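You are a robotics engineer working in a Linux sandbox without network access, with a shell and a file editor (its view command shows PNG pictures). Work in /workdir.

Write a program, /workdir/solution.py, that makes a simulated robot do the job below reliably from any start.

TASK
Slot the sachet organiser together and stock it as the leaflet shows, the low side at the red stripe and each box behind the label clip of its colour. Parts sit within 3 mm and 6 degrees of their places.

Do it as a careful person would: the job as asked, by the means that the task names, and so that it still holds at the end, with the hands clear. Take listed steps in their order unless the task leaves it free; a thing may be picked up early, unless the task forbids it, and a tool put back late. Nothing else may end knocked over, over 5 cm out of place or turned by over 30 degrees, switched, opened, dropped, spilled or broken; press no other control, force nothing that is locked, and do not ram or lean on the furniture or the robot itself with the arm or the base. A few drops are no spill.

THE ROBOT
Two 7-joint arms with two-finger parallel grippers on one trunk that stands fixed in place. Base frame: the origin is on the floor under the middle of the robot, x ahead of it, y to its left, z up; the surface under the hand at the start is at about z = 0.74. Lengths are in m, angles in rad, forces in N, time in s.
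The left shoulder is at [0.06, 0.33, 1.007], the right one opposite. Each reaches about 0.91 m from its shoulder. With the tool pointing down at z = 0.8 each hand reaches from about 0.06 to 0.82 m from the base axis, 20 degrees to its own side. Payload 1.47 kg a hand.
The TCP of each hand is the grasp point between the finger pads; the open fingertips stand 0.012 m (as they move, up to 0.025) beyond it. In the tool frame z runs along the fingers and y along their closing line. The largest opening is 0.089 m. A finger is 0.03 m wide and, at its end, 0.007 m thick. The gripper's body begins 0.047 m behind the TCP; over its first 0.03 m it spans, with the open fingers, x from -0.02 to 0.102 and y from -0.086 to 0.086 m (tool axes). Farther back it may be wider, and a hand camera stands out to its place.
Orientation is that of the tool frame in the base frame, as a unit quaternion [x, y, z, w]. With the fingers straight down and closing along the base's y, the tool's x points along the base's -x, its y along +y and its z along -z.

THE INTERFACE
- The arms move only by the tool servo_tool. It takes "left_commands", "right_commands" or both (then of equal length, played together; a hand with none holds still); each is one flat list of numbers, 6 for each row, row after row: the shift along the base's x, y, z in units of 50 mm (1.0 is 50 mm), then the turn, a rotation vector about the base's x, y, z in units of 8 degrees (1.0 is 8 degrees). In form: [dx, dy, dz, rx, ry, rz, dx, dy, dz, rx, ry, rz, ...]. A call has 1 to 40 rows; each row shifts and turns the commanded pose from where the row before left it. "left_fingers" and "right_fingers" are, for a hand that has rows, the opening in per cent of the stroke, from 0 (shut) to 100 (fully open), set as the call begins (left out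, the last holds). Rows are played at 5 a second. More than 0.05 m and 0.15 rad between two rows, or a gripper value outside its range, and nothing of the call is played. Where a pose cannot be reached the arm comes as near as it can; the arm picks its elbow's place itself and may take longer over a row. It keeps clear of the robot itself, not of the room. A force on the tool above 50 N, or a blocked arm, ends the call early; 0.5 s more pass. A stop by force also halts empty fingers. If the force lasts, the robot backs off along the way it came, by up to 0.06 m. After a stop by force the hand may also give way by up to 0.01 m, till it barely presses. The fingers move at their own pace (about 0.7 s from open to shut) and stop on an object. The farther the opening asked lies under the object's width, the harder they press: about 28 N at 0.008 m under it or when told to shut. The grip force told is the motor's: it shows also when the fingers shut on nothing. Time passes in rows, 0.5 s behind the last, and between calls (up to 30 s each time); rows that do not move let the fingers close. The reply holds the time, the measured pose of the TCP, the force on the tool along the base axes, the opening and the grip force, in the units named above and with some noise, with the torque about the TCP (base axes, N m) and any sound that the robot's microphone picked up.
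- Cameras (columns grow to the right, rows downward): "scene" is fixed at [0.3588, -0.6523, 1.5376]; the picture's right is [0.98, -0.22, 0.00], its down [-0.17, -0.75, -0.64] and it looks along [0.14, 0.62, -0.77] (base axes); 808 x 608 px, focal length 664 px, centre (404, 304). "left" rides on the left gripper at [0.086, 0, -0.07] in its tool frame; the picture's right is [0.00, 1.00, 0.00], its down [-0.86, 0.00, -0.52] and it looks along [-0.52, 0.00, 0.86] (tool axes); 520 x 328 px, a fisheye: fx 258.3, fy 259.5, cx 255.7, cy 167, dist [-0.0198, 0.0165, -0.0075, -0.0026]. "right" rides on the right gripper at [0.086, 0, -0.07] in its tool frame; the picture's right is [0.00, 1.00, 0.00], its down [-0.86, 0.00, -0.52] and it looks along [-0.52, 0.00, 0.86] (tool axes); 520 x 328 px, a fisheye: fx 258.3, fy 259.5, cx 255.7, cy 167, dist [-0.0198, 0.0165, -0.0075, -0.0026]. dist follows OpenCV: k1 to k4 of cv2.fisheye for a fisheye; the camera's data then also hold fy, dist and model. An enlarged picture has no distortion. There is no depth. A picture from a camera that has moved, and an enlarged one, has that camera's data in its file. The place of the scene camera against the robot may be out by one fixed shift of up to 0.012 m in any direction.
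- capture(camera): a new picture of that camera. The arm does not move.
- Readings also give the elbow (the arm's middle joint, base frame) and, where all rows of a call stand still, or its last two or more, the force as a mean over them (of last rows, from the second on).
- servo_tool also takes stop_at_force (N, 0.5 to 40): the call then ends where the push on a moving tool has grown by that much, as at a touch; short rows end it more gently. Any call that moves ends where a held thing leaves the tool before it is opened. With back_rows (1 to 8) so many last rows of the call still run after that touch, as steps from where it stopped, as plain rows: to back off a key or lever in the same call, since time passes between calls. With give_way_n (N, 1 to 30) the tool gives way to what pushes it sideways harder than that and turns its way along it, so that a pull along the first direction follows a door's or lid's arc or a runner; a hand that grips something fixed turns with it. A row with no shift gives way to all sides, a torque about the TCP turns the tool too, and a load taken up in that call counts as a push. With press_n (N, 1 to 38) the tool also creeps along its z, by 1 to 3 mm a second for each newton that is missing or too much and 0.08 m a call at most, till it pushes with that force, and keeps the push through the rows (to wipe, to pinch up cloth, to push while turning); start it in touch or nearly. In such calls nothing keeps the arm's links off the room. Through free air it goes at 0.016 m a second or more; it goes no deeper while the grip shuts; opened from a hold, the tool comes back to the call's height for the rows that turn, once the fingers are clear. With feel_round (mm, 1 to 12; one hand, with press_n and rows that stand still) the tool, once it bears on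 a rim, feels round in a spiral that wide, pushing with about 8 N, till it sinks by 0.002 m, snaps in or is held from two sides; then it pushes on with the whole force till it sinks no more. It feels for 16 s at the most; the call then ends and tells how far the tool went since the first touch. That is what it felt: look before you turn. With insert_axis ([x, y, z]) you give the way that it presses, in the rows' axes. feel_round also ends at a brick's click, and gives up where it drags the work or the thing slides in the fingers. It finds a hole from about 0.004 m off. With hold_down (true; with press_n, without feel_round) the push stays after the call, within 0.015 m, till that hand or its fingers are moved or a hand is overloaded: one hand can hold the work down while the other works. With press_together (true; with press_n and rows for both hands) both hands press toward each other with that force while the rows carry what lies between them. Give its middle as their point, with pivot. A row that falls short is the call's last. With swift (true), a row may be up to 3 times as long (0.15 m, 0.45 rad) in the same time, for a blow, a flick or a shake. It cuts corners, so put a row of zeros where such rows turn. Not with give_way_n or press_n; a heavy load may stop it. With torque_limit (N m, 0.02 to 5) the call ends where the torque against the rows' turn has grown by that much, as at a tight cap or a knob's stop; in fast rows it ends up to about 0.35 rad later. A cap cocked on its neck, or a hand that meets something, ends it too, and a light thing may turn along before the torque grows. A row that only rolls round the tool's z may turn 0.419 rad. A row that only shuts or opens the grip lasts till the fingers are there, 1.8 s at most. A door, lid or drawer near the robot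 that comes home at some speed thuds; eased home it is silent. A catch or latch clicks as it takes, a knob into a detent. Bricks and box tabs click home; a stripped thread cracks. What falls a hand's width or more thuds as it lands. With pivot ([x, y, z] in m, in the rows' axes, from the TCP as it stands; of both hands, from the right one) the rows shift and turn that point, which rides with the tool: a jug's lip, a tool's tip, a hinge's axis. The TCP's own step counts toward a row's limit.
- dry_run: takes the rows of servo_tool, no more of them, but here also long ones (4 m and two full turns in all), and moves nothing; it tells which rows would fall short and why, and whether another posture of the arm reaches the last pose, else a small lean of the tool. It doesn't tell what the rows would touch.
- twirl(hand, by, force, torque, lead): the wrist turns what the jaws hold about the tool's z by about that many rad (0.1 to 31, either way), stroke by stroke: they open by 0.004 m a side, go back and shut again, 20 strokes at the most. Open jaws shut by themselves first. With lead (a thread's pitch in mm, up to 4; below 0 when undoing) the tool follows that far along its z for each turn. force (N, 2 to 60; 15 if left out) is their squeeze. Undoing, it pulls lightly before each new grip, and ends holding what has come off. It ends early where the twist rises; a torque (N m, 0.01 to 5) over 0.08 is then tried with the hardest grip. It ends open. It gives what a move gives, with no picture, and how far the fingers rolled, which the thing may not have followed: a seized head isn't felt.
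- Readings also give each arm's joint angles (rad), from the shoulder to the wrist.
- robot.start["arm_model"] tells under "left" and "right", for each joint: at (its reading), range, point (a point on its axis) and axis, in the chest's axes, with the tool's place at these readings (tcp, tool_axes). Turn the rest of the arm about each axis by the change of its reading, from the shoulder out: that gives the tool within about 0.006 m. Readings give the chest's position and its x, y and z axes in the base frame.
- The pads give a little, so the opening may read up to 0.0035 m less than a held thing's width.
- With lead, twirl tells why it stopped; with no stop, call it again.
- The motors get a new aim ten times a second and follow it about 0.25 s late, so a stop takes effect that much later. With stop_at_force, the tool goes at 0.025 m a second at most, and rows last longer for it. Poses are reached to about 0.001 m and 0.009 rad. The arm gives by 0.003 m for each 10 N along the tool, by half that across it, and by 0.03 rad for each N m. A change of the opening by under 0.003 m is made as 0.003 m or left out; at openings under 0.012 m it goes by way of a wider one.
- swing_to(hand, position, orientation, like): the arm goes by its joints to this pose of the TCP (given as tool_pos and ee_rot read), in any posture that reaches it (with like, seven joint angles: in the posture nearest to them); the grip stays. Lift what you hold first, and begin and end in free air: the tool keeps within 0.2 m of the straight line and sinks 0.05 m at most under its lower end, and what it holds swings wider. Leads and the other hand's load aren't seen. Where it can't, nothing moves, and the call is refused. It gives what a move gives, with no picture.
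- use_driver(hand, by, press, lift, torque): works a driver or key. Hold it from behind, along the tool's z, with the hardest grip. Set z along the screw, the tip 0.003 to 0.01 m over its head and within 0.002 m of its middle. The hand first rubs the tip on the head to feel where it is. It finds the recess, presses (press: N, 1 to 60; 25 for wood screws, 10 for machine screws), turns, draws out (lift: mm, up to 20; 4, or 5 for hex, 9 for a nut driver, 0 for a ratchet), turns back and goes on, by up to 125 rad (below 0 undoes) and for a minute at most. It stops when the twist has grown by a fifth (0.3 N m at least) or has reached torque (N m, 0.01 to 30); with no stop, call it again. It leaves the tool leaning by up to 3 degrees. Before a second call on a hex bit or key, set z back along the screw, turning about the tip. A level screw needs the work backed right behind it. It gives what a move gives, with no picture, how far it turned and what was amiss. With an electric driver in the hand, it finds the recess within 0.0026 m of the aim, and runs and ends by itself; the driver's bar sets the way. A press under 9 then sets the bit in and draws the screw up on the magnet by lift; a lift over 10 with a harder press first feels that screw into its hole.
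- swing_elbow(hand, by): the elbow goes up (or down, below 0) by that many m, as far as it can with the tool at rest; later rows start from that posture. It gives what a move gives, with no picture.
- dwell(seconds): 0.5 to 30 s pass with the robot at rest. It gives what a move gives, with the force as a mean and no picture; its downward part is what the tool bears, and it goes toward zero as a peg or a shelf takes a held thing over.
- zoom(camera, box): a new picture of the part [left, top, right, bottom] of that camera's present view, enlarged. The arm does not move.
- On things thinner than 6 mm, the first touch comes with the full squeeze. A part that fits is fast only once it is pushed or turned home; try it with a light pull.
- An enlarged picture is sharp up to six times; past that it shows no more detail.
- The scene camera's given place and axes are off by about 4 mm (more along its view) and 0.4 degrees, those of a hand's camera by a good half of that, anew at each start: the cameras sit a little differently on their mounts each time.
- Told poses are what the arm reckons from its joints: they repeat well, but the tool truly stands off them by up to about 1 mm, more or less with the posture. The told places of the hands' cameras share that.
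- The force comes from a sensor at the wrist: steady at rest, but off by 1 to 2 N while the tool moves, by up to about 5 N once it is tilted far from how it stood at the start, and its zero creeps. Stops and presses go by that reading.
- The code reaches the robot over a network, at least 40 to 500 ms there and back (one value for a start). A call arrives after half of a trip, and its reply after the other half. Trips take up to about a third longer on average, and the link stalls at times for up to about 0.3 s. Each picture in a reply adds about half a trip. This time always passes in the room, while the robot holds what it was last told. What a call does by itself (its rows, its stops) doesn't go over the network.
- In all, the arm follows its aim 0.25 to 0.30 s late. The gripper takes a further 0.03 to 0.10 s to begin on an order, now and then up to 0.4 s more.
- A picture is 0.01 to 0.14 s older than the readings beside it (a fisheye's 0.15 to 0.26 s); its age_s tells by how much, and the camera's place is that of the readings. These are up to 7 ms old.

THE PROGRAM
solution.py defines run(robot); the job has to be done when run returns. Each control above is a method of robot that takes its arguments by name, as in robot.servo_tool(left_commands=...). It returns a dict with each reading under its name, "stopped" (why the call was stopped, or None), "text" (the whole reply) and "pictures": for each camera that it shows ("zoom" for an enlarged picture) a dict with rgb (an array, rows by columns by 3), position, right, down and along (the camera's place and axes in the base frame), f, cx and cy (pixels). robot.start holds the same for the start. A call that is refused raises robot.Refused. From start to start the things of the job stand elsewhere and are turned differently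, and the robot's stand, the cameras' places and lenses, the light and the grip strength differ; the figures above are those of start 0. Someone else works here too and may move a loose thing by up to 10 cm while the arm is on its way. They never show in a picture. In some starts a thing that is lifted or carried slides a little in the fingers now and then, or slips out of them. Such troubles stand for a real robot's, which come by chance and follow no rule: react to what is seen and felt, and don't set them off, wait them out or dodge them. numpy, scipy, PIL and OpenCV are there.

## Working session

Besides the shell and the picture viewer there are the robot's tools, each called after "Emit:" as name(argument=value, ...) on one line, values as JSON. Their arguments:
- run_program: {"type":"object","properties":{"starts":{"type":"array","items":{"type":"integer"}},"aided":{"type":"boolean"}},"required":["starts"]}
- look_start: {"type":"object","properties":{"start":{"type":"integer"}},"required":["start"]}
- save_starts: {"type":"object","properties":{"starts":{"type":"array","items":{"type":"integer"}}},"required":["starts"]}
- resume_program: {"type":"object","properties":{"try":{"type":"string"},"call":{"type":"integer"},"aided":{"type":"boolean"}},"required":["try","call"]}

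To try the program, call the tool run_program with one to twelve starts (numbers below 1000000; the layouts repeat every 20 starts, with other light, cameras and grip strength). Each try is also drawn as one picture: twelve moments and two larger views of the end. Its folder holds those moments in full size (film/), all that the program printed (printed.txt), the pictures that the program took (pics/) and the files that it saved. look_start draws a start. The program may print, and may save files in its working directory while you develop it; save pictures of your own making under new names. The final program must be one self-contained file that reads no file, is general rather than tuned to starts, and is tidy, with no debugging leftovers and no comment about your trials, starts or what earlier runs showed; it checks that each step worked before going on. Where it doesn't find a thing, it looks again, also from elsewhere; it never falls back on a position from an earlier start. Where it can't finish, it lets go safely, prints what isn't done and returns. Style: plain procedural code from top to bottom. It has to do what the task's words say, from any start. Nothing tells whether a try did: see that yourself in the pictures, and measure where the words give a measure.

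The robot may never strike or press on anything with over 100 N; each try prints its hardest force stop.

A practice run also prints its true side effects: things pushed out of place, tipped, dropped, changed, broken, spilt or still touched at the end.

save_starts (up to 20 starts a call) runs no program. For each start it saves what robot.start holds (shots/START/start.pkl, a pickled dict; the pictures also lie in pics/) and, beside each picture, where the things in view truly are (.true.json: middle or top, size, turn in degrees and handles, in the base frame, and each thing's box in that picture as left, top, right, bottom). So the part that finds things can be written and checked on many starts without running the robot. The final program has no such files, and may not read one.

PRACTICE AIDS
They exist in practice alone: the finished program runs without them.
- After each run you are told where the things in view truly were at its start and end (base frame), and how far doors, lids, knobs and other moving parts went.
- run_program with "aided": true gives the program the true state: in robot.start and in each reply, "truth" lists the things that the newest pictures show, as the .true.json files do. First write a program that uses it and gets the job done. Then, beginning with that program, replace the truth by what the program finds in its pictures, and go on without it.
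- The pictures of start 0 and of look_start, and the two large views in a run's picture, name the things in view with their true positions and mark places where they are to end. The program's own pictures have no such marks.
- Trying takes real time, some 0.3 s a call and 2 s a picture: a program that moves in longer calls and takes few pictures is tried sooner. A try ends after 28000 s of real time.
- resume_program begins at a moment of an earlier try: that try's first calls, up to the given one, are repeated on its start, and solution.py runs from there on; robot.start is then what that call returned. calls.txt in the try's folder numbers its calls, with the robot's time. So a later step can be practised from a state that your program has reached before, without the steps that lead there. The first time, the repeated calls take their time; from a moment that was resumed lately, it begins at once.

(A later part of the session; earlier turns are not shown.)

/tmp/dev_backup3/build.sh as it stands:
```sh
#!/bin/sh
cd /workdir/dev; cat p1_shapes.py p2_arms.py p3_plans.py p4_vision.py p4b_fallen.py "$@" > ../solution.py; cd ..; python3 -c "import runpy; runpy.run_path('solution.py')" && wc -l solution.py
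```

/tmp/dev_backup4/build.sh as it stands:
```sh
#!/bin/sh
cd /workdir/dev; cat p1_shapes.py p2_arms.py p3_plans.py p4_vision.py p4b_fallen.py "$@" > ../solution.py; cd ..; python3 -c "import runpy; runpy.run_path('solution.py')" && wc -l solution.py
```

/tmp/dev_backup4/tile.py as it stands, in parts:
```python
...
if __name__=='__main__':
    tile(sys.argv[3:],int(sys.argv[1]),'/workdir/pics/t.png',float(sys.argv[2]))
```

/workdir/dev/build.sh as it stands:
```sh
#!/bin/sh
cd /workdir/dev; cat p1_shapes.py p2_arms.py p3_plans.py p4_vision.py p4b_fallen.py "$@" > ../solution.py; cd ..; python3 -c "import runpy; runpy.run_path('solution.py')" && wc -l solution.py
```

```bash
cd /workdir; cat dev/p4b*.py; cat dev/dbg.py; cat dev/truth.py; cat dev/cfg.py
```

```text
# ---------------------------------------------------------------- finding a part that may lie any way up

WAYS = 8
FLIPS = nudges(np.pi * np.eye(6)[3:])

# The rounds of the search: the blur in pixels, and how many poses take part.
SCHEDULE = ((10, 3000), (7, 1500), (5, 700), (3, 300), (2, 150), (1.2, 80))

# Shapes with the edges that tell which way up a part lies.
OUTLINES = {"clip": slotted_clip_model(), **{kind: box_model(*sizes[:2], 2) for kind, sizes in BOXES.items()}}


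def free(kind, distance):
    """The spread of a part that may shift and turn any way, so that its ends move by about that many mm."""
    x, y, z = np.ptp(MODELS[kind].corners, axis=0) / 2
    return distance * MM / np.r_[1, 1, 1, np.hypot([y, x, x], [z, z, y])]


def strange_edges(job, view, known):
    """For each direction, how far each pixel is from such an edge that no known thing accounts for."""
    dx, dy = (slope / view.faint[..., None] for slope in view.slopes)
    edges = cv2.Canny(np.int16(100 * dx), np.int16(100 * dy), 70, 140, L2gradient=True) > 0
    doubled = np.arctan2(-2 * dot(dx, dy), dot(dy, dy) - dot(dx, dx))
    points = np.concatenate([apply(thing.pose, thing.model.points) for thing in known])
    columns, rows = project(job, view, points[in_sight(job, view, points, known)]).round().astype(int).T
    explained = np.zeros(edges.shape, np.uint8)
    explained[rows, columns] = 1
    edges &= (cv2.dilate(explained, np.ones((5, 5))) == 0) & ~silhouette(job, view, [view.gripper], 2)
    return np.array([cv2.distanceTransform(np.uint8(~edges | (np.abs(wrap(doubled - way)) > 35 * DEG)), cv2.DIST_L2, 3)
                     for way in np.arange(WAYS) * 2 * np.pi / WAYS])


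def score_maps(edges, colour, blur):
    """How much each pixel speaks for an edge of each direction, beyond what is usual round it."""
    maps = np.exp(-0.5 * (edges / blur) ** 2)
    maps = np.array([layer - cv2.blur(layer, (int(8 * blur) + 15,) * 2) for layer in maps])
    maps += 0.3 * np.exp(-0.5 * (np.clip(colour - 3, 0, 99) / (blur + 3)) ** 2)
    maps[:, [0, -1]] = maps[:, :, [0, -1]] = 0
    return maps


def scores_of(job, views, maps, points, directions, poses):
    """How well edge points lie on the views' maps in each of many poses."""
    scores = np.zeros(len(poses))
    for view, layers in zip(views, maps):
        local = np.float32(inverse(camera_of(job, view)) @ poses)[:, :3].transpose(1, 0, 2)
        x, y, z = local[..., :3] @ np.float32(points.T) + local[..., 3:]
        dx, dy, dz = local[..., :3] @ np.float32(directions.T)
        way = np.rint(np.arctan2(dy * z - y * dz, dx * z - x * dz) * np.float32(WAYS / np.pi)).astype(np.int32) % WAYS
        row, column = (np.clip(view.f * offset / z + np.float32(centre + 0.5), 0, size - 1).astype(np.int32)
                       for offset, centre, size in zip((y, x), view.centre[::-1], layers.shape[1:]))
        scores += layers[way, row, column].mean(1)
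    return scores / len(views)


def lowest(poses, corners):
    return (poses[:, 2, :3] @ corners.T).min(1) + poses[:, 2, 3]


def random_poses(rng, part, spread, count):
    """Poses of a part's middle round its last place: at rest or tilted, on the table, on a board or higher up."""
    tilts = rng.normal(size=(count, 6)) * rng.choice([0, 0.2, 0.6], (count, 1)) * (0, 0, 0, 1, 1, 0)
    spins = rng.normal(size=(count, 6)) * (0, 0, 0, 0, 0, 9)
    poses = nudges(spins) @ nudges(tilts) @ rng.choice(rests(part.kind), count)
    poses[:, :2, 3] = middle_pose(part)[:2, 3] + rng.normal(size=(count, 2)) * spread
    floors = np.choose(rng.integers(3, size=count), [0, BASE_TOP * MM, rng.uniform(0, 0.1, count)])
    poses[:, 2, 3] += TABLE + floors - lowest(poses, part.model.corners - middle_of(part.kind))
    return poses


def namesakes(job, part):
    return [thing for thing in all_but(job, [part]) if colour_of(thing) == colour_of(part)]


def colour_gaps(job, view, part):
    """How far each pixel is from the part's colour."""
    if part.kind in PLATES:
        return np.full(view.faint.shape, 99)
    own = evidence(job, view, colour_of(part), namesakes(job, part), False)[..., 0]
    return cv2.distanceTransform(np.uint8(~own), cv2.DIST_L2, 3)


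def likely_poses(job, views, part, spread):
    """Lets the best of many random poses climb to the views' edges, from coarse to fine; gives scores and poses."""
    rng, place, middle = np.random.default_rng(len(views)), middle_pose(part), middle_of(part.kind)
    clues = [(strange_edges(job, view, all_but(job, [part])), colour_gaps(job, view, part)) for view in views]
    boards = [job.things[name].model.hulls[0] @ inverse(job.things[name].pose) for name in BOARDS]
    shape = OUTLINES.get(part.kind, part.model)
    some = np.linspace(0, len(shape.points) - 1, 100).astype(int)
    points, directions = shape.points[some] - middle, shape.directions[some]

    def rate(poses):
        sunk = np.maximum(TABLE - MM - lowest(poses, shape.corners - middle), 0)
        sunk += np.maximum(shape.corners[:, 1].max() - 2 * MM - gaps(poses[:, :3, 3], boards), 0) * 3
        far = np.maximum(np.linalg.norm(poses[:, :2, 3] - place[:2, 3], axis=1) - 2.5 * spread, 0)
        return scores_of(job, views, maps, points, directions, poses) - 10 * sunk - 3 * far

    poses = np.array([place, *random_poses(rng, part, spread, 60000)])
    for blur, count in SCHEDULE:
        maps = [score_maps(*pair, blur) for pair in clues]
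        poses = np.concatenate([poses, *[poses[:count // 6] @ flip for flip in FLIPS]])
        scores = np.concatenate([rate(batch) for batch in np.array_split(poses, len(poses) // 3000 + 1)])
        best = np.argsort(-scores)[:count]
        poses, scores = poses[best], scores[best]
        for _ in range(20 + 6000 // count):
            steps = rng.normal(size=(count, 6)) * rng.choice([0.2, 0.6], (count, 1)) * free(part.kind, blur)
            trials = poses @ nudges(steps)
            rated = rate(trials)
            poses[rated > scores], scores = trials[rated > scores], np.maximum(rated, scores)
        poses, scores = poses[np.argsort(-scores)], np.sort(scores)[::-1]
    return [(scores[i], poses[i]) for i in range(count) if not any(near(poses[i], a, 4 * MM, 10) for a in poses[:i])]


def fallen_pose(job, views, part, spread):
    """The pose round the part's last place that fits the views best, and how sure it is."""
    known, finds = all_but(job, [part]), []
    for name in open_seats(job, STEPS[-2] | STEPS[-1]) if part.kind in BOXES else ():
        merit, pose = fit_seams(job, views, placed(part, goals_for(job, name)[0]), known)
        finds.append((2 * merit * (merit > SURE), pose))
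    for score, pose in likely_poses(job, views, part, spread)[:8]:
        trial = placed(part, pose @ shift(*-middle_of(part.kind)))
        trial.model = OUTLINES["clip"] if part.kind == "clip" else part.model
        change, support = fit(job, views, [trial], known, free(part.kind, 2.4), pose)
        trial.pose = change @ trial.pose
        seen = np.mean([in_sight(job, view, apply(trial.pose, trial.model.points), [trial, *known]) for view in views])
        merit = score + (support - SURE) * seen + 0.15 * (part.kind in PLATES)
        finds.append((merit * min(colour_share(job, views, trial, namesakes(job, part)) / 0.2, 1), trial.pose))
    return surest(finds)


import pickle, time, os, functools
LOG=open('log.txt','w') if 'runs' in os.getcwd() else None
DBG=SimpleNamespace(job=None,n=0,truth=None,depth=0,tag='')
def P(*a): print('%4.0f'%DBG.job.reply['time'] if DBG.job else '',' '*DBG.depth+' '.join(str(x) for x in a),file=LOG,flush=True)
def TR():
    return things_from_truth(DBG.truth) if DBG.truth else {}
def fmt(d): return '(%.1f %.1f %.1f|%.1f)'%(*(d[:3]/MM),d[5]/DEG)
def err(t,pose=None):
    T=TR(); pose=t.pose if pose is None else pose
    if not T: return ''
    if t.kind=='wall': c=min((x for x in T.values() if x.kind=='wall'),key=lambda x:distance(x.pose,pose))
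    elif t.kind=='wall rack': return err(new_thing('wall','wall',pose@RACKS['wall rack'][0][2]))
    elif t.kind=='rail rack': return err(new_thing('low rail','low rail',pose@RACKS['rail rack'][0][2]))
    elif t.name in T: c=T[t.name]
    else: return ''
    d=difference(pose,c.pose); d[5]=wrap(heading(c.pose)-heading(pose))
    if t.kind not in ('wall','base'): d[5]=wrap(2*d[5])/2
    return fmt(d)+(' tilt %s'%c.tilt if c.tilt else '')
class Spy:
    def __init__(s,r): s.r=r; s.start=r.start; s.Refused=r.Refused; DBG.truth=r.start.get('truth'); s.calls=0
    def __getattr__(s,k):
        f=getattr(s.r,k)
        def g(**kw):
            before=TR(); s.calls+=1
            if DBG.job and DBG.job.reply['time']>globals().get('LIMIT',1450) and not DBG.tag: DBG.tag='late'; raise RuntimeError('time')
            try: r=f(**kw)
            except s.Refused as e: P('REFUSED',k,str(e)[:150]); raise
            DBG.truth=r.get('truth')
            st=r.get('stopped')
            if st and 'feel_round' not in kw and 'press_n' not in kw: h=DBG.job.hand; P('STOP call',s.calls,k,'force' if 'as much as was asked' in st else st[:140],(np.array(r[h+'_tool_pos'])*1000).round(),np.round(r[h+'_ft_force']))
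            if 'sound' in r.get('text','') : P('SOUND',[l for l in r['text'].split('\n') if 'sound' in l][:1])
            if 'feel_round' in kw: P('FEEL',[l for l in r['text'].split('\n') if 'first touch' in l])
            held=[t for t in DBG.job.things.values() if t.carrier in HANDS] if DBG.job else []
            for n,t in TR().items():
                if n in before and not any(h.kind==t.kind for h in held) and (distance(t.pose,before[n].pose)>0.004 or abs(t.tilt-before[n].tilt)>4):
                    P('MOVED call',s.calls,k,n,(before[n].pose[:3,3]*1000).round(),'->',(t.pose[:3,3]*1000).round(),'dyaw %.0f'%(wrap(heading(t.pose)-heading(before[n].pose))/DEG),'tilt',t.tilt,'hand',np.round(DBG.job.aims[DBG.job.hand][:3,3]*1000))
            return r
        return g
def state(job): return dict(things={n:(t.kind,t.pose.copy(),t.carrier) for n,t in job.things.items()},mounts=dict(job.mounts),casts=dict(job.casts),filled={n:seated(job,n).name for n in SEATS if seated(job,n)},hand=job.hand)
_as_view=as_view
def as_view(hand,picture,tool,opening):
    DBG.n+=1; os.makedirs('v',exist_ok=True)
    pickle.dump(dict(picture,hand=hand,tool=tool,opening=opening,truth=DBG.truth,tag=DBG.tag,state=state(DBG.job),call=DBG.job.robot.calls),open('v/%03d.pkl'%DBG.n,'wb'))
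    v=_as_view(hand,picture,tool,opening); v.n=DBG.n; return v
def spy(name,before=None,after=None):
    f=globals()[name]
    def g(*a,**k):
        if a and hasattr(a[0],'things'): DBG.job=a[0]
        if before: P(name,before(*a,**k)); DBG.depth+=1
        try: r=f(*a,**k)
        finally: DBG.depth-=bool(before)
        if after:
            m=after(r,*a,**k)
            if m is not None: P(name,'=',m)
        return r
    globals()[name]=g
MERITS=[]
def inhand(job,plan): return err(plan.part,held_pose(job,plan))+' w %.1f'%(opening_of(job,plan.hand)/MM)
def _m(): r=' '.join('%.2f'%m for m in MERITS[:1])+('/'+' '.join('%.2f'%m for m in sorted(MERITS[1:])[::-1][:2]) if MERITS[1:] else ''); MERITS.clear(); return r
def gd(g): return '%s lean %.0f'%((g.pose[:3,3]/MM).round(),np.arctan2(g.pose[2,0],-g.pose[2,2])/DEG if abs(g.pose[2,1])<0.5 else 999)
spy('try_pose',after=lambda r,*a:MERITS.append(r[0]))
spy('locate',after=lambda r,job,views,t,*a:'%s v%d %s %s err %s'%(t.name,views[-1].n,bool(r),_m(),err(t)))
spy('calibrate',after=lambda r,job,h,*a:'%s %.2f %s %s'%(h,r,(difference(np.eye(4),job.mounts[h])/([MM]*3+[DEG]*3)).round(2),err(job.things['base'])))
spy('get_bearings',before=lambda job:'')
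spy('search',before=lambda job,t,*a,**k:'%s call %d'%(t.name,job.robot.calls),after=lambda r,job,t,*a,**k:'%s on %s %s'%(t.name,t.carrier,mid_err(t,t.pose)))
spy('pick',before=lambda job,p:'%s %s cost %.1f grip %s call %d %s'%(p.part.name,p.hand,p.cost,gd(p.grip),job.robot.calls,p.way+(' to '+p.board.name if p.way!='by table' and p.board.name!='base' else '')),after=lambda r,job,p:'%s %s'%(r,inhand(job,p)))
spy('put',before=lambda job,p,*a:'',after=lambda r,job,p,*a:'%s %s'%(r,err(p.part)))
spy('set_down',before=lambda job,p,pose:str(pose[:3,3].round(3)),after=lambda r,job,p,*a:'%s %s'%(p.part.carrier,err(p.part)))
spy('hand_over',before=lambda job,p:'at %s yaw %.0f to %s call %d'%(p.goal[:3,3].round(3),heading(p.goal)/DEG,gd(p.then.grip),job.robot.calls),after=lambda r,job,p:'%s %s'%(r,inhand(job,p.then if r else p)))
spy('sight',after=lambda r,job,p,*a:'hand '+inhand(job,p))
spy('insert',after=lambda r,job,p,goal:'%s h %.1f %s track %s'%(r,height_over(job,p,goal)/MM,err(p.part,goal),(difference(goal,held_pose(job,p))/([MM]*3+[DEG]*3)).round(1)))
spy('lower',after=lambda r,job,p,goal,e:'h %.1f'%(height_over(job,p,goal)/MM))
spy('recover',before=lambda job,p:'%s %s'%(p.part.name,inhand(job,p)))
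spy('inspect',before=lambda job:'')
def seat_err(job,t):
    T=TR()
    return err(t,T['base'].pose@inverse(job.things['base'].pose)@t.pose) if T else ''
spy('measure',after=lambda r,job,views,t:'%s v%d %s %.2f %s true %s'%(t.name,views[-1].n,r[0],LAST[1],fmt(difference(t.pose,r[1])),seat_err(job,t)))
def final(job):
    T=TR()
    if not T: return
    B=T['base'].pose; out=[]
    for n,seat in SEATS.items():
        e=err(new_thing(n,'wall' if 'slot' in n else job.things[n].kind,B@seat))
        if e: out.append(n+e)
    P('FINAL',' '.join(out))
_run=run
def run(robot):
    t0=time.time()
    try: _run(Spy(robot))
    finally: final(DBG.job); P('real %.0f s, calls %d, views %d'%(time.time()-t0,DBG.job.robot.calls,DBG.n))
def mid_err(t,pose):
    c=[x for x in (DBG.truth or []) if TRUE_NAMES.get(x['name'],x['name'].replace(' label',''))==t.name or (t.kind=='wall' and 'wall' in x['name'])]
    m=apply(pose,middle_of(t.kind)); s='mid %s tilt %.0f'%((m*1000).round(),np.arccos(np.clip(pose[2,2],-1,1))/DEG)
    if c: x=min(c,key=lambda x:np.linalg.norm(x['centre']-m)); s+=' TRUE d %s tilt %s'%(((x['centre']-m)*1000).round(),x['tilt'])
    return s
_ft=fit; LAST=[0,0]
def fit(*a,**k): r=_ft(*a,**k); LAST[1]=r[1]; return r
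_fs=fit_seams
def fit_seams(*a): r=_fs(*a); LAST[1]=r[0]; return r
spy('fallen_pose',after=lambda r,job,views,t,*a:'%s v%d-%d %.2f %s'%(t.name,views[0].n,views[-1].n,r[0],mid_err(t,r[1])))
_carry_out=carry_out
def carry_out(job,plan):
    _carry_out(job,plan); os.makedirs('s',exist_ok=True); pickle.dump(state(job),open('s/%03d.pkl'%job.robot.calls,'wb'))
if globals().get('RESUME') or os.path.exists('/workdir/dev/resume.txt'):
    def get_bearings(job):
        DBG.job=job; st=pickle.load(open('/workdir/runs/'+open('/workdir/dev/resume.txt').read().strip(),'rb'))
        job.mounts,job.casts,job.hand=st['mounts'],st['casts'],st['hand']
        job.things={k:new_thing(k,kind,pose,c) for k,(kind,pose,c) in st['things'].items()}
        for t in job.things.values(): t.checked=True


TRUE_NAMES = {'green tea box':'green box','spiced tea box':'red box','sweetener box':'pink box','sugar box':'brown box','organiser base':'base'}
def things_from_truth(truth):
    T={}; walls=[]
    for t in truth:
        n=TRUE_NAMES.get(t['name'],t['name'].replace(' label','')); yaw=t['yaw']*DEG; c=t['centre']
        kind='wall' if 'wall' in n else 'clip' if 'clip' in n else ('tall box' if t['size'][2]>0.1 else 'short box') if 'box' in n else n
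        if kind=='wall': yaw+=np.pi/2; n='wall %d'%(len(walls)+1); walls.append(n)
        T[n]=SimpleNamespace(name=n,kind=kind,pose=shift(c[0],c[1],t['foot_top_z'][0])@turn(z=yaw),tilt=t['tilt'],size=t['size'])
    return T
def add_racks(T):
    w=[T['wall %d'%i].pose for i in (1,2,3,4)]
    p=w[0].copy(); p[:3,3]=np.mean([x[:3,3] for x in w],0); p[2,3]=0.74
    T['wall rack']=SimpleNamespace(name='wall rack',kind='wall rack',pose=p)
    r=T['medium rail'].pose@shift(0,0.02,-0.004)
    T['rail rack']=SimpleNamespace(name='rail rack',kind='rail rack',pose=r)
    T['header']=SimpleNamespace(name='header',kind='header',pose=r@shift(0,0.06,0.016))
NDROP=(0,0,3,1,3); STOPAT=99
```

```bash
cd /workdir; sh dev/build.sh p5_job.py; cp solution.py /tmp/clean_v1.py
```

```text
1669 solution.py
```

Emit:
run_program(starts=[214,216])

```text
start 214: the program ran to its end; ended at 1558 s after 579 calls; force stops 0; side effects: none; picture: runs/027_start214/film.png
truly, at the start (base frame, m): organiser base middle [0.582, 0.051, 0.747], turned -177.0 degrees; sloping wall middle [0.58, -0.097, 0.797], turned -93.0 degrees; sloping wall middle [0.578, -0.137, 0.797], turned -93.0 degrees; sloping wall middle [0.575, -0.177, 0.797], turned -93.0 degrees; sloping wall middle [0.573, -0.217, 0.797], turned -93.0 degrees; low rail middle [0.602, 0.285, 0.769], turned -88.0 degrees; medium rail middle [0.642, 0.286, 0.778], turned -88.0 degrees; tall rail middle [0.682, 0.287, 0.787], turned -88.0 degrees; green label clip middle [0.371, 0.08, 0.751], turned -70.0 degrees; green tea box middle [0.507, 0.318, 0.777], turned -68.0 degrees; red label clip middle [0.363, -0.053, 0.751], turned -88.0 degrees; spiced tea box middle [0.371, -0.278, 0.777], turned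 -88.0 degrees; pink label clip middle [0.464, 0.189, 0.751], turned -69.0 degrees; sweetener box middle [0.438, 0.274, 0.777], turned -89.0 degrees; brown label clip middle [0.421, -0.064, 0.751], turned -4.0 degrees; sugar box middle [0.499, -0.407, 0.796], turned -126.0 degrees
truly, at the end (base frame, m): organiser base middle [0.581, 0.05, 0.747], turned -177.0 degrees; sloping wall middle [0.688, 0.055, 0.795], turned -177.0 degrees; sloping wall middle [0.617, 0.051, 0.795], turned -177.0 degrees; sloping wall middle [0.475, 0.043, 0.795], turned -177.0 degrees; sloping wall middle [0.546, 0.047, 0.795], turned -177.0 degrees; low rail middle [0.578, 0.106, 0.779], turned -177.0 degrees; medium rail middle [0.582, 0.049, 0.788], turned -177.0 degrees; tall rail middle [0.584, -0.008, 0.797], turned -177.0 degrees; green label clip middle [0.649, 0.11, 0.797], turned -177.0 degrees; green tea box middle [0.651, 0.083, 0.791], turned 3.0 degrees; red label clip middle [0.578, 0.106, 0.797], turned 3.0 degrees; spiced tea box middle [0.58, 0.077, 0.791], turned -177.0 degrees; pink label clip middle [0.507, 0.102, 0.797], turned 3.0 degrees; sweetener box middle [0.509, 0.072, 0.791], turned -177.0 degrees; brown label clip middle [0.653, 0.053, 0.815], turned 3.0 degrees; sugar box middle [0.653, 0.025, 0.81], turned -177.0 degrees
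The organiser is slotted together and stocked.

start 216: the program ran to its end; ended at 1693 s after 641 calls; force stops 0; side effects: none; picture: runs/027_start216/film.png
truly, at the start (base frame, m): organiser base middle [0.564, -0.019, 0.747], turned 57.0 degrees; sloping wall middle [0.607, -0.235, 0.797], turned -92.0 degrees; sloping wall middle [0.605, -0.275, 0.797], turned -92.0 degrees; sloping wall middle [0.604, -0.315, 0.797], turned -92.0 degrees; sloping wall middle [0.602, -0.355, 0.797], turned -92.0 degrees; low rail middle [0.544, 0.289, 0.769], turned -86.0 degrees; medium rail middle [0.584, 0.291, 0.778], turned -86.0 degrees; tall rail middle [0.624, 0.294, 0.787], turned -86.0 degrees; green label clip middle [0.363, 0.041, 0.751], turned -37.0 degrees; green tea box middle [0.354, 0.238, 0.777], turned -57.0 degrees; red label clip middle [0.352, -0.198, 0.751], turned -68.0 degrees; spiced tea box middle [0.407, -0.345, 0.777], turned -71.0 degrees; pink label clip middle [0.417, 0.243, 0.751], turned -77.0 degrees; sweetener box middle [0.426, 0.392, 0.777], turned 120.0 degrees; brown label clip middle [0.31, -0.081, 0.751], turned -81.0 degrees; sugar box middle [0.476, -0.473, 0.796], turned 176.0 degrees
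truly, at the end (base frame, m): organiser base middle [0.564, -0.019, 0.747], turned 57.0 degrees; sloping wall middle [0.622, 0.07, 0.795], turned 58.0 degrees; sloping wall middle [0.584, 0.011, 0.795], turned 58.0 degrees; sloping wall middle [0.545, -0.049, 0.795], turned 57.0 degrees; sloping wall middle [0.507, -0.109, 0.795], turned 58.0 degrees; low rail middle [0.612, -0.05, 0.779], turned 57.0 degrees; medium rail middle [0.564, -0.019, 0.788], turned 57.0 degrees; tall rail middle [0.516, 0.011, 0.797], turned 57.0 degrees; green label clip middle [0.574, -0.109, 0.797], turned -123.0 degrees; green tea box middle [0.551, -0.094, 0.791], turned 57.0 degrees; red label clip middle [0.612, -0.05, 0.797], turned -123.0 degrees; spiced tea box middle [0.589, -0.034, 0.791], turned -123.0 degrees; pink label clip middle [0.651, 0.01, 0.797], turned -123.0 degrees; sweetener box middle [0.627, 0.025, 0.791], turned 57.0 degrees; brown label clip middle [0.525, -0.08, 0.815], turned -123.0 degrees; sugar box middle [0.504, -0.063, 0.81], turned -123.0 degrees
The organiser is slotted together and stocked.
```

```bash
cd /workdir; ls runs/027_start214 runs/027_start214/film; tail -5 runs/027_start214/calls.txt; cat runs/027_start214/printed.txt
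```

```text
runs/027_start214:
calls.txt
film
film.png
pics
printed.txt
solution.py

runs/027_start214/film:
00_0s.png
01_37s.png
02_119s.png
03_173s.png
04_256s.png
05_362s.png
06_565s.png
07_777s.png
08_961s.png
09_1130s.png
10_1398s.png
11_1558s.png
575 1547.8 s swing_to
576 1548.1 s zoom
577 1551.3 s swing_to
578 1551.5 s zoom
579 1557.7 s swing_to
The organiser is slotted together and stocked.
```

View /workdir/runs/027_start214/film.png

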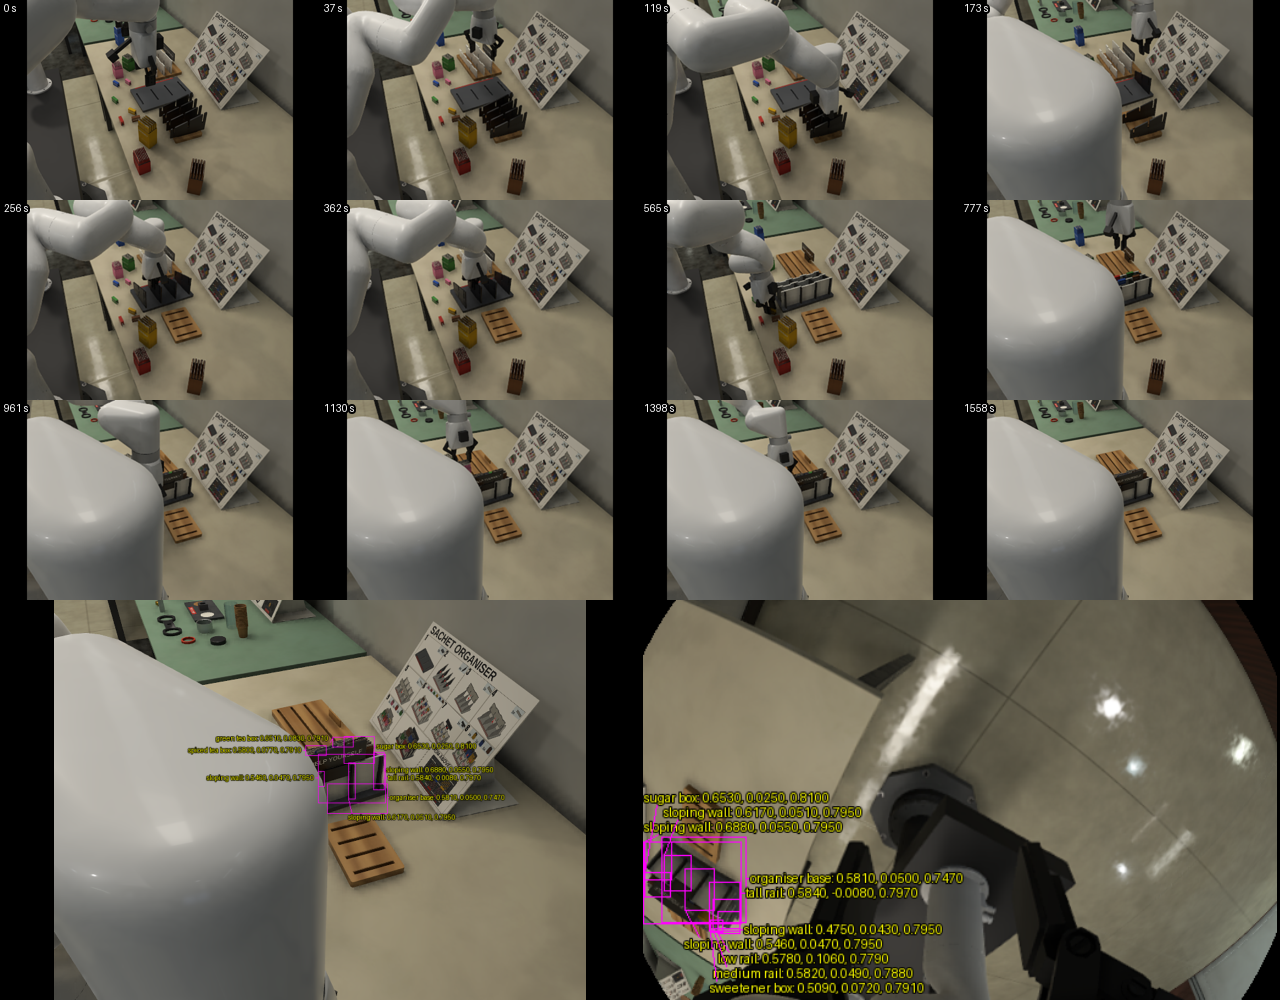

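```bash
cd /workdir; for r in 027_start214 027_start216 024_start146; do echo $r; awk '{print $4}' runs/$r/calls.txt | sort | uniq -c; ls runs/$r/pics | wc -l; done; head -30 runs/027_start214/calls.txt; ls runs/027_start214/pics | head -20; ls -l --time-style=full-iso runs/027_start214/pics | awk '{print $7,$9}' | grep png | sed -n '1p;20p;40p;60p;80p;100p;120p;140p;$p'
```

```text
027_start214
    327 servo_tool
    105 swing_to
    147 zoom
300
027_start216
    351 servo_tool
    129 swing_to
    161 zoom
328
024_start146
    244 servo_tool
     88 swing_to
    111 zoom
228
1 3.6 s swing_to
2 6.8 s swing_to
3 7.0 s zoom
4 8.6 s swing_to
5 8.8 s zoom
6 11.2 s swing_to
7 11.4 s zoom
8 12.9 s swing_to
9 13.1 s zoom
10 16.1 s swing_to
11 17.9 s swing_to
12 18.1 s zoom
13 19.6 s swing_to
14 19.9 s zoom
15 22.2 s swing_to
16 22.4 s zoom
17 24.0 s swing_to
18 24.3 s zoom
19 30.2 s swing_to
20 31.9 s servo_tool
21 32.2 s zoom
22 34.2 s servo_tool
23 37.3 s swing_to
24 39.1 s servo_tool
25 39.4 s zoom
26 41.6 s servo_tool
27 44.7 s swing_to
28 46.5 s servo_tool
29 46.7 s zoom
30 49.5 s servo_tool
000_left.json
000_left.png
000_right.json
000_right.png
000_scene.json
000_scene.png
004_zoom.json
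004_zoom.png
006_zoom.json
006_zoom.png
008_zoom.json
008_zoom.png
011_zoom.json
011_zoom.png
015_zoom.json
015_zoom.png
017_zoom.json
017_zoom.png
019_zoom.json
019_zoom.png
00:00:00.000000000 000_left.png
00:00:00.000000000 069_zoom.png
00:00:00.000000000 177_zoom.png
00:00:00.000000000 253_zoom.png
00:00:00.000000000 353_zoom.png
00:00:00.000000000 437_zoom.png
00:00:00.000000000 519_zoom.png
00:00:00.000000000 598_zoom.png
00:00:00.000000000 637_zoom.png
```

```bash
cd /workdir; python3 - <<'E'
import re
for r in ('027_start214','027_start216'):
    L=[l.split() for l in open(f'runs/{r}/calls.txt') if l[0].isdigit()]
    s='';t0=0
    for l in L:
        t=float(l[1]); k={'swing_to':'S','zoom':'z','servo_tool':'m'}.get(l[3],'?')
        s+=k+(f'({t-t0:.0f})' if t-t0>6 else ''); t0=t
        if int(l[0])%50==0: s+=f'\n[{l[0]} {t:.0f}]'
    print(r); print(s)
E
cat runs/024_start146/log.txt | grep -E "pick |search |inspect|real" | head -80
```

```text
027_start214
SSzSzSzSzSSzSzSzSzSmzmSmzmSmzmSSmzmSmzmSmzm(32)SSmzmmm
[50 120]mzmzmmmmSSmzmmmmzmzmmmmSmzmmmmzmzmmmmSSmzmmmmzm(8)zmm
[100 239]m(17)mmzmzmmm(17)mmzm(9)mmmmSSmzSzSzSSmzm(6)mmmzmzmmmmSSzSzSzSmz
[150 388]m(11)mmmzmzmmmmSmzSzSzSmzm(10)mmmzmzm(7)mmmSmzSzSzS(6)mzm(8)mmmzmzm
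[200 524]mmmSmzSzSzS(9)Smzmm(6)mmzmzmmmmSSmzmm(6)mmzmzmmmmSSmzmm(6)mmzm
[250 654]zmmmmSSmzmm(6)mmzmzmmmmSSmzmm(6)mmzmzmmmmSSmzmm(6)mmzmzmmmm
[300 774]SmzSzSzSmzm(12)Smzm(9)Smzm(11)mmmzmzmmmmSmzSzSzSSmzmmmmzm(7)zm(8)mm
[350 916]mSSmzmmmmzmzmmmmSmzmmmmzmzm(8)mmmSmzSzSzS(12)mzmmmm(9)mmmSmz
[400 1047]SzSzS(13)mzmmmm(9)mzmzmmmmSmzmmmmzm(6)zmm(7)mzmzmm(7)m(11)zm(8)mmmmSmzSzS
[450 1200]zS(8)mzmmmm(7)zmzmm(8)mzmzmm(8)m(11)zm(6)mmmmSmzSzSzS(10)mzmmmmmmSmzSzSzS(12)
[500 1349]mzmSmzmSmzm(7)Smzmmmmzmzm(8)mmmSmzmmmmzm(6)zmm(7)mzmzmm(7)m(10)zm(6)mmmm
[550 1487]SmzSzSzS(7)mzmmmm(7)zm(6)zmmmmSmzSzSzS(6)
027_start216
SSzSzSzSzSSzSzSzSzSmzmSmzmSmzmSSmzmSmzmSmzm(31)SSmzmmm
[50 115]mmmSmzSzSzS(11)mzmSmzmSmzm(8)Smzmm(7)mmmSmzmmmmSmzm(7)zmmmmmmSS
[100 231]mzmmmm(6)zmzmmmmSmzm(11)mmmzmzmmmmSmzm(7)mmmzmzmmmmmmSmzSzSz
[150 361]SSmzm(12)mmmzmzmmmmSSzSzSzSSmzm(13)mmmzmzmmmmSSzSzSzS(8)Smzm(11)m(6)
[200 514]mmzmzmmmmmmSSzSzSzS(9)Smzmm(6)mmzmzmzmzmzmzmzmzmzmzmzmzm
[250 646]zmzmzmzm(8)zmmmmmSSzSzSzS(8)mzmm(6)mmzmzmmmmSSmzmm(6)mmzmzmmmm
[300 769]SSmzmm(6)mmzmzmmmmSSmzmm(6)mmzm(6)zmmmmSSmzmm(6)mmzmzmmmmSSmzm
[350 902]m(6)mmzmzmmmmSSmzSzSzS(9)Smzmmmmzmzmmm(8)mmmSSzSzSzS(10)Smzmmmm
[400 1037]mmSSzSzSzS(8)mzmSmzmSmzm(16)Smzmm(6)mmSmzSzSzS(8)mzmSmzmSmzm(12)Smz
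[450 1151]mm(8)mm(8)zm(8)mmmmSSmzmmmmzmzmm(8)mzmzmm(8)m(7)zm(6)mmmmSSmzSzSzS(9)mzmmm
[500 1300]mzmzmmmmSSmzmmmmzmzm(8)mmmSSmzmmmmzm(6)zm(9)mmmSmzSzSzS(9)mzmm
[550 1438]mm(9)mmmSmzmmmm(9)mmmSmzSzSzS(10)Smzmmmmzmzm(7)mmmSSmzmmmmzmzm(7)m
[600 1578]mmSmzmm(7)mmzmzm(7)mmmSmzSzSzS(10)mzmmmm(8)mmmSmzSzSzS(10)
  70 pick wall 1 right cost 7.5 grip [33.  0. 81.] lean -20 call 42 directly
 116  search wall 1 call 50
 142  search = wall 1 on None mid [ 620. -145.  797.] tilt 0 TRUE d [1. 0. 0.] tilt 0
 142 pick = False (-31.9 -1.1 -134.5|-96.4) w 88.6
 142 pick wall 1 right cost 10.2 grip [ 8.  0. 81.] lean -20 call 64 directly
 161 pick = True (0.8 -0.2 0.2|0.4) w 5.0
 180 pick wall 2 right cost 1.2 grip [ 4.  0. 74.] lean -10 call 78 directly
 194 pick = True (0.7 0.5 0.1|-0.1) w 4.7
 214 pick wall 3 right cost 0.1 grip [ 0.  0. 67.] lean 0 call 92 directly
 228 pick = True (1.0 -0.3 0.3|-0.3) w 4.7
 248 pick wall 4 right cost 0.0 grip [ 0.  0. 67.] lean 0 call 106 directly
 262 pick = True (0.2 0.3 0.1|-0.0) tilt 1 w 4.7
 282 inspect 
 298 pick tall rail left cost 0.2 grip [ 4.  0. 78.] lean 10 call 127 directly
 327 pick = True (0.9 0.4 -0.2|0.2) w 4.7
 344 inspect 
 357 pick medium rail left cost 0.0 grip [ 0.  0. 65.] lean 0 call 148 directly
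 382 pick = True (-0.7 0.6 -0.5|0.4) w 4.7
 399 inspect 
 412 pick low rail left cost 0.0 grip [ 0.  0. 47.] lean 0 call 169 directly
 441 pick = True (-0.0 0.2 -0.6|0.4) tilt 1 w 4.7
 464 inspect 
 476 pick red clip right cost 10.3 grip [-0. -4. 32.] lean -10 call 190 by table
 504 pick = True (-0.2 -0.4 -0.2|0.6) w 33.8
 523 pick blue clip left cost 9.7 grip [-4.  0. 29.] lean 10 call 204 directly
 544 pick = True  w 11.9
 566 pick green clip left cost 2.0 grip [ 0.  0. 29.] lean 0 call 219 directly
 581 pick = True (0.3 0.7 0.4|0.2) w 11.9
 601 pick red clip right cost 1.7 grip [ 4.  0. 33.] lean -10 call 233 directly
 619 pick = True (1.6 0.1 -0.3|0.6) w 11.9
 637 pick brown clip left cost 1.6 grip [ 4.  0. 33.] lean 10 call 248 directly
 661 pick = True (-0.2 0.9 -0.1|-0.1) w 11.9
 679 pick pink clip right cost 0.8 grip [ 0.  0. 29.] lean 0 call 263 directly
 698 pick = True (-0.1 0.3 -0.1|0.3) w 11.9
 715 pick yellow clip left cost 0.7 grip [ 0.  0. 29.] lean 0 call 278 directly
 735 pick = True  w 11.9
 750 inspect 
 762 pick header left cost 0.4 grip [ 4.  0. 67.] lean 10 call 300 directly
 776 pick = True  w 4.7
 791 inspect 
 804 pick brown box right cost 6.7 grip [ -0.  -0. 117.] lean 20 call 321 directly
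 826 pick = True (0.4 -0.4 -0.4|-0.4) w 51.1
 853 pick blue box left cost 1.6 grip [ -0.  -4. 112.] lean -10 call 336 directly
 868 pick = True  w 51.1
 889 pick yellow box right cost 1.2 grip [ -0.  -8. 106.] lean 0 call 351 directly
 907 pick = True  w 51.1
 926 inspect 
 941 pick yellow box left cost 6.7 grip [ -0.   0. 126.] lean 0 call 374 directly
 967 pick = True  w 51.1
 982 inspect 
 992 pick red box right cost 6.6 grip [-0. -4. 89.] lean 10 call 391 directly
1016 pick = True (0.5 -1.2 -0.2|0.2) w 50.8
1039 pick green box left cost 4.9 grip [-0. -8. 84.] lean -20 call 406 directly
1057 pick = True (0.0 -0.2 0.0|-0.1) w 50.8
1081 pick pink box left cost 3.2 grip [ -0. -12.  85.] lean -10 call 421 directly
1095 pick = True (-0.3 -0.8 -0.0|0.3) w 50.8
1120 inspect 
1146 real 1848 s, calls 443, views 111
```

```bash
cd /workdir; cat runs/027_start214/pics/004_zoom.json; echo; cat dev/tile.py; cat > /tmp/tl.py <<'E'
import sys,glob,cv2,numpy as np
r=sys.argv[1]; lo,hi=int(sys.argv[2]),int(sys.argv[3]); cols=int(sys.argv[4]) if len(sys.argv)>4 else 3
L=[l.split() for l in open(f'/workdir/runs/{r}/calls.txt') if l[0].isdigit()]
Z=[int(l[0]) for l in L if l[3]=='zoom']; F=sorted(glob.glob(f'/workdir/runs/{r}/pics/*_zoom.png'))
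ims=[]
for c,f in zip(Z,F):
    if lo<=c<=hi:
        im=cv2.imread(f); w=1500//cols; im=cv2.resize(im,(w,int(im.shape[0]*w/im.shape[1])),interpolation=cv2.INTER_AREA); cv2.putText(im,str(c),(5,20),0,0.7,(0,255,255),2); ims.append(im)
h=max(i.shape[0] for i in ims); ims=[np.pad(i,((0,h-i.shape[0]),(0,0),(0,0))) for i in ims]
while len(ims)%cols: ims.append(0*ims[0])
cv2.imwrite('/workdir/pics/t.png',np.vstack([np.hstack(ims[i:i+cols]) for i in range(0,len(ims),cols)])); print(len(Z),len(F),len(ims))
E
python3 /tmp/tl.py 027_start214 88 140 3
```

```text
{"position": [0.4564, 0.4395, 1.2293], "right": [0.0002, -1.0, -0.0028], "down": [-0.9825, 0.0003, -0.1863], "along": [0.1863, 0.0028, -0.9825], "f": 362.0, "cx": 259.2, "cy": 258.9, "age_s": 0.242}
import sys
from PIL import Image
def tile(files,cols,out,scale=1.0):
    ims=[Image.open(f).convert('RGB') if isinstance(f,str) else Image.fromarray(f) for f in files]
    w=max(i.width for i in ims);h=max(i.height for i in ims)
    rows=(len(ims)+cols-1)//cols
    W=Image.new('RGB',(w*cols,h*rows))
    for k,i in enumerate(ims): W.paste(i,((k%cols)*w,(k//cols)*h))
    if scale!=1: W=W.resize((int(W.width*scale),int(W.height*scale)),Image.LANCZOS)
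    W.save(out)
if __name__=='__main__':
    tile(sys.argv[3:],int(sys.argv[1]),'/workdir/pics/t.png',float(sys.argv[2]))
147 147 12
```

View /workdir/pics/t.png

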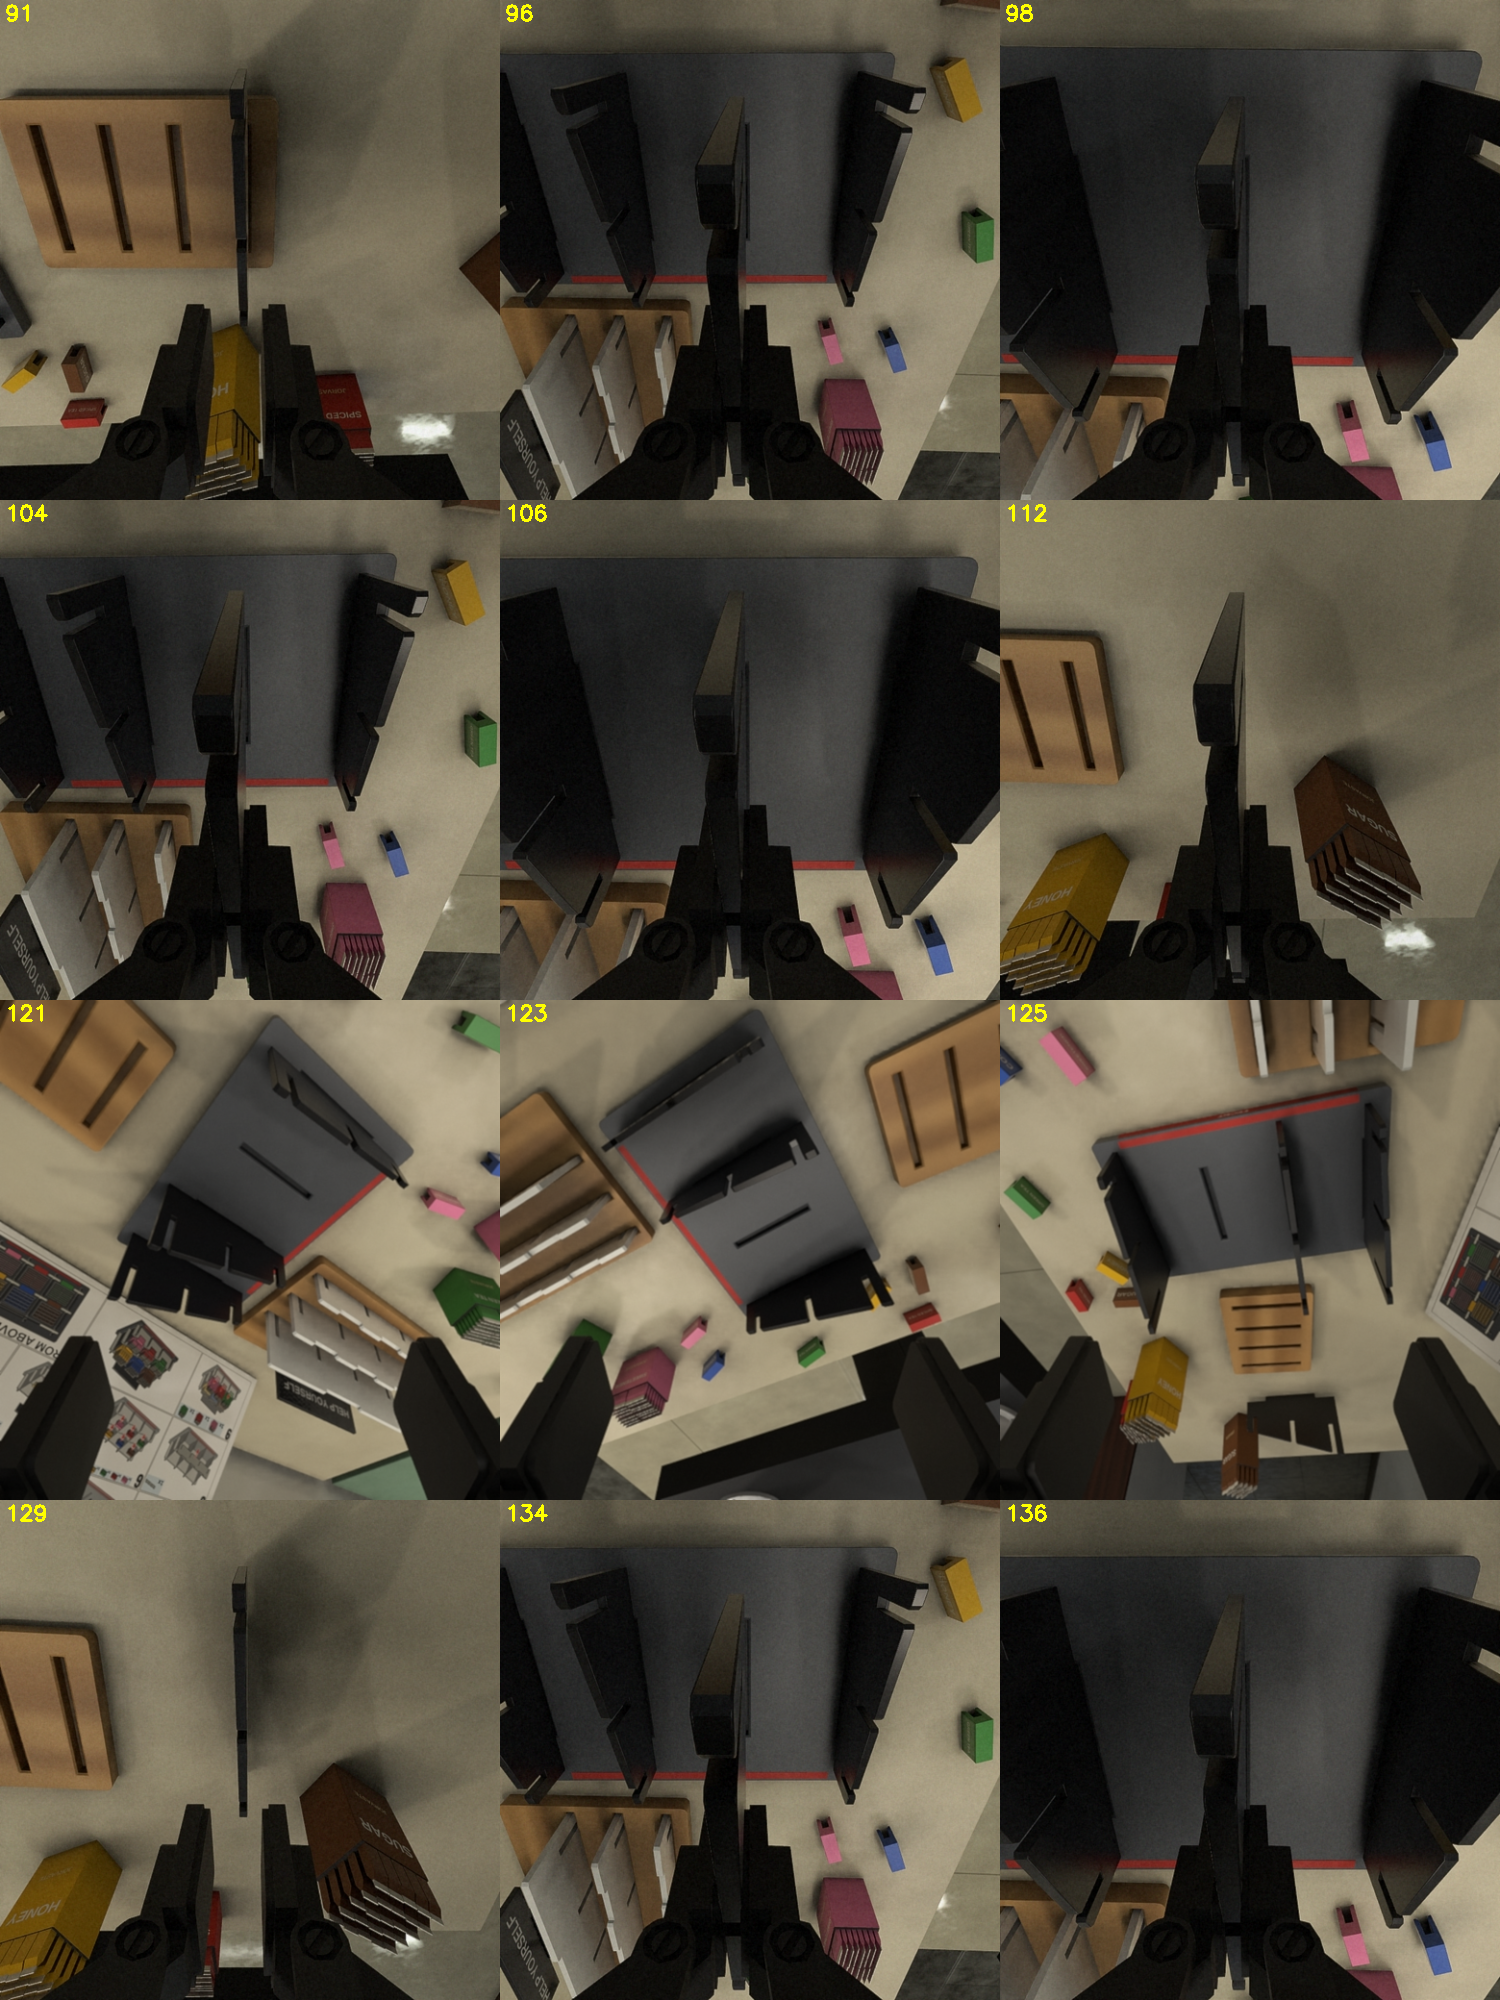

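```bash
cd /workdir; python3 /tmp/tl.py 027_start216 214 280 5
```

```text
161 161 30
```

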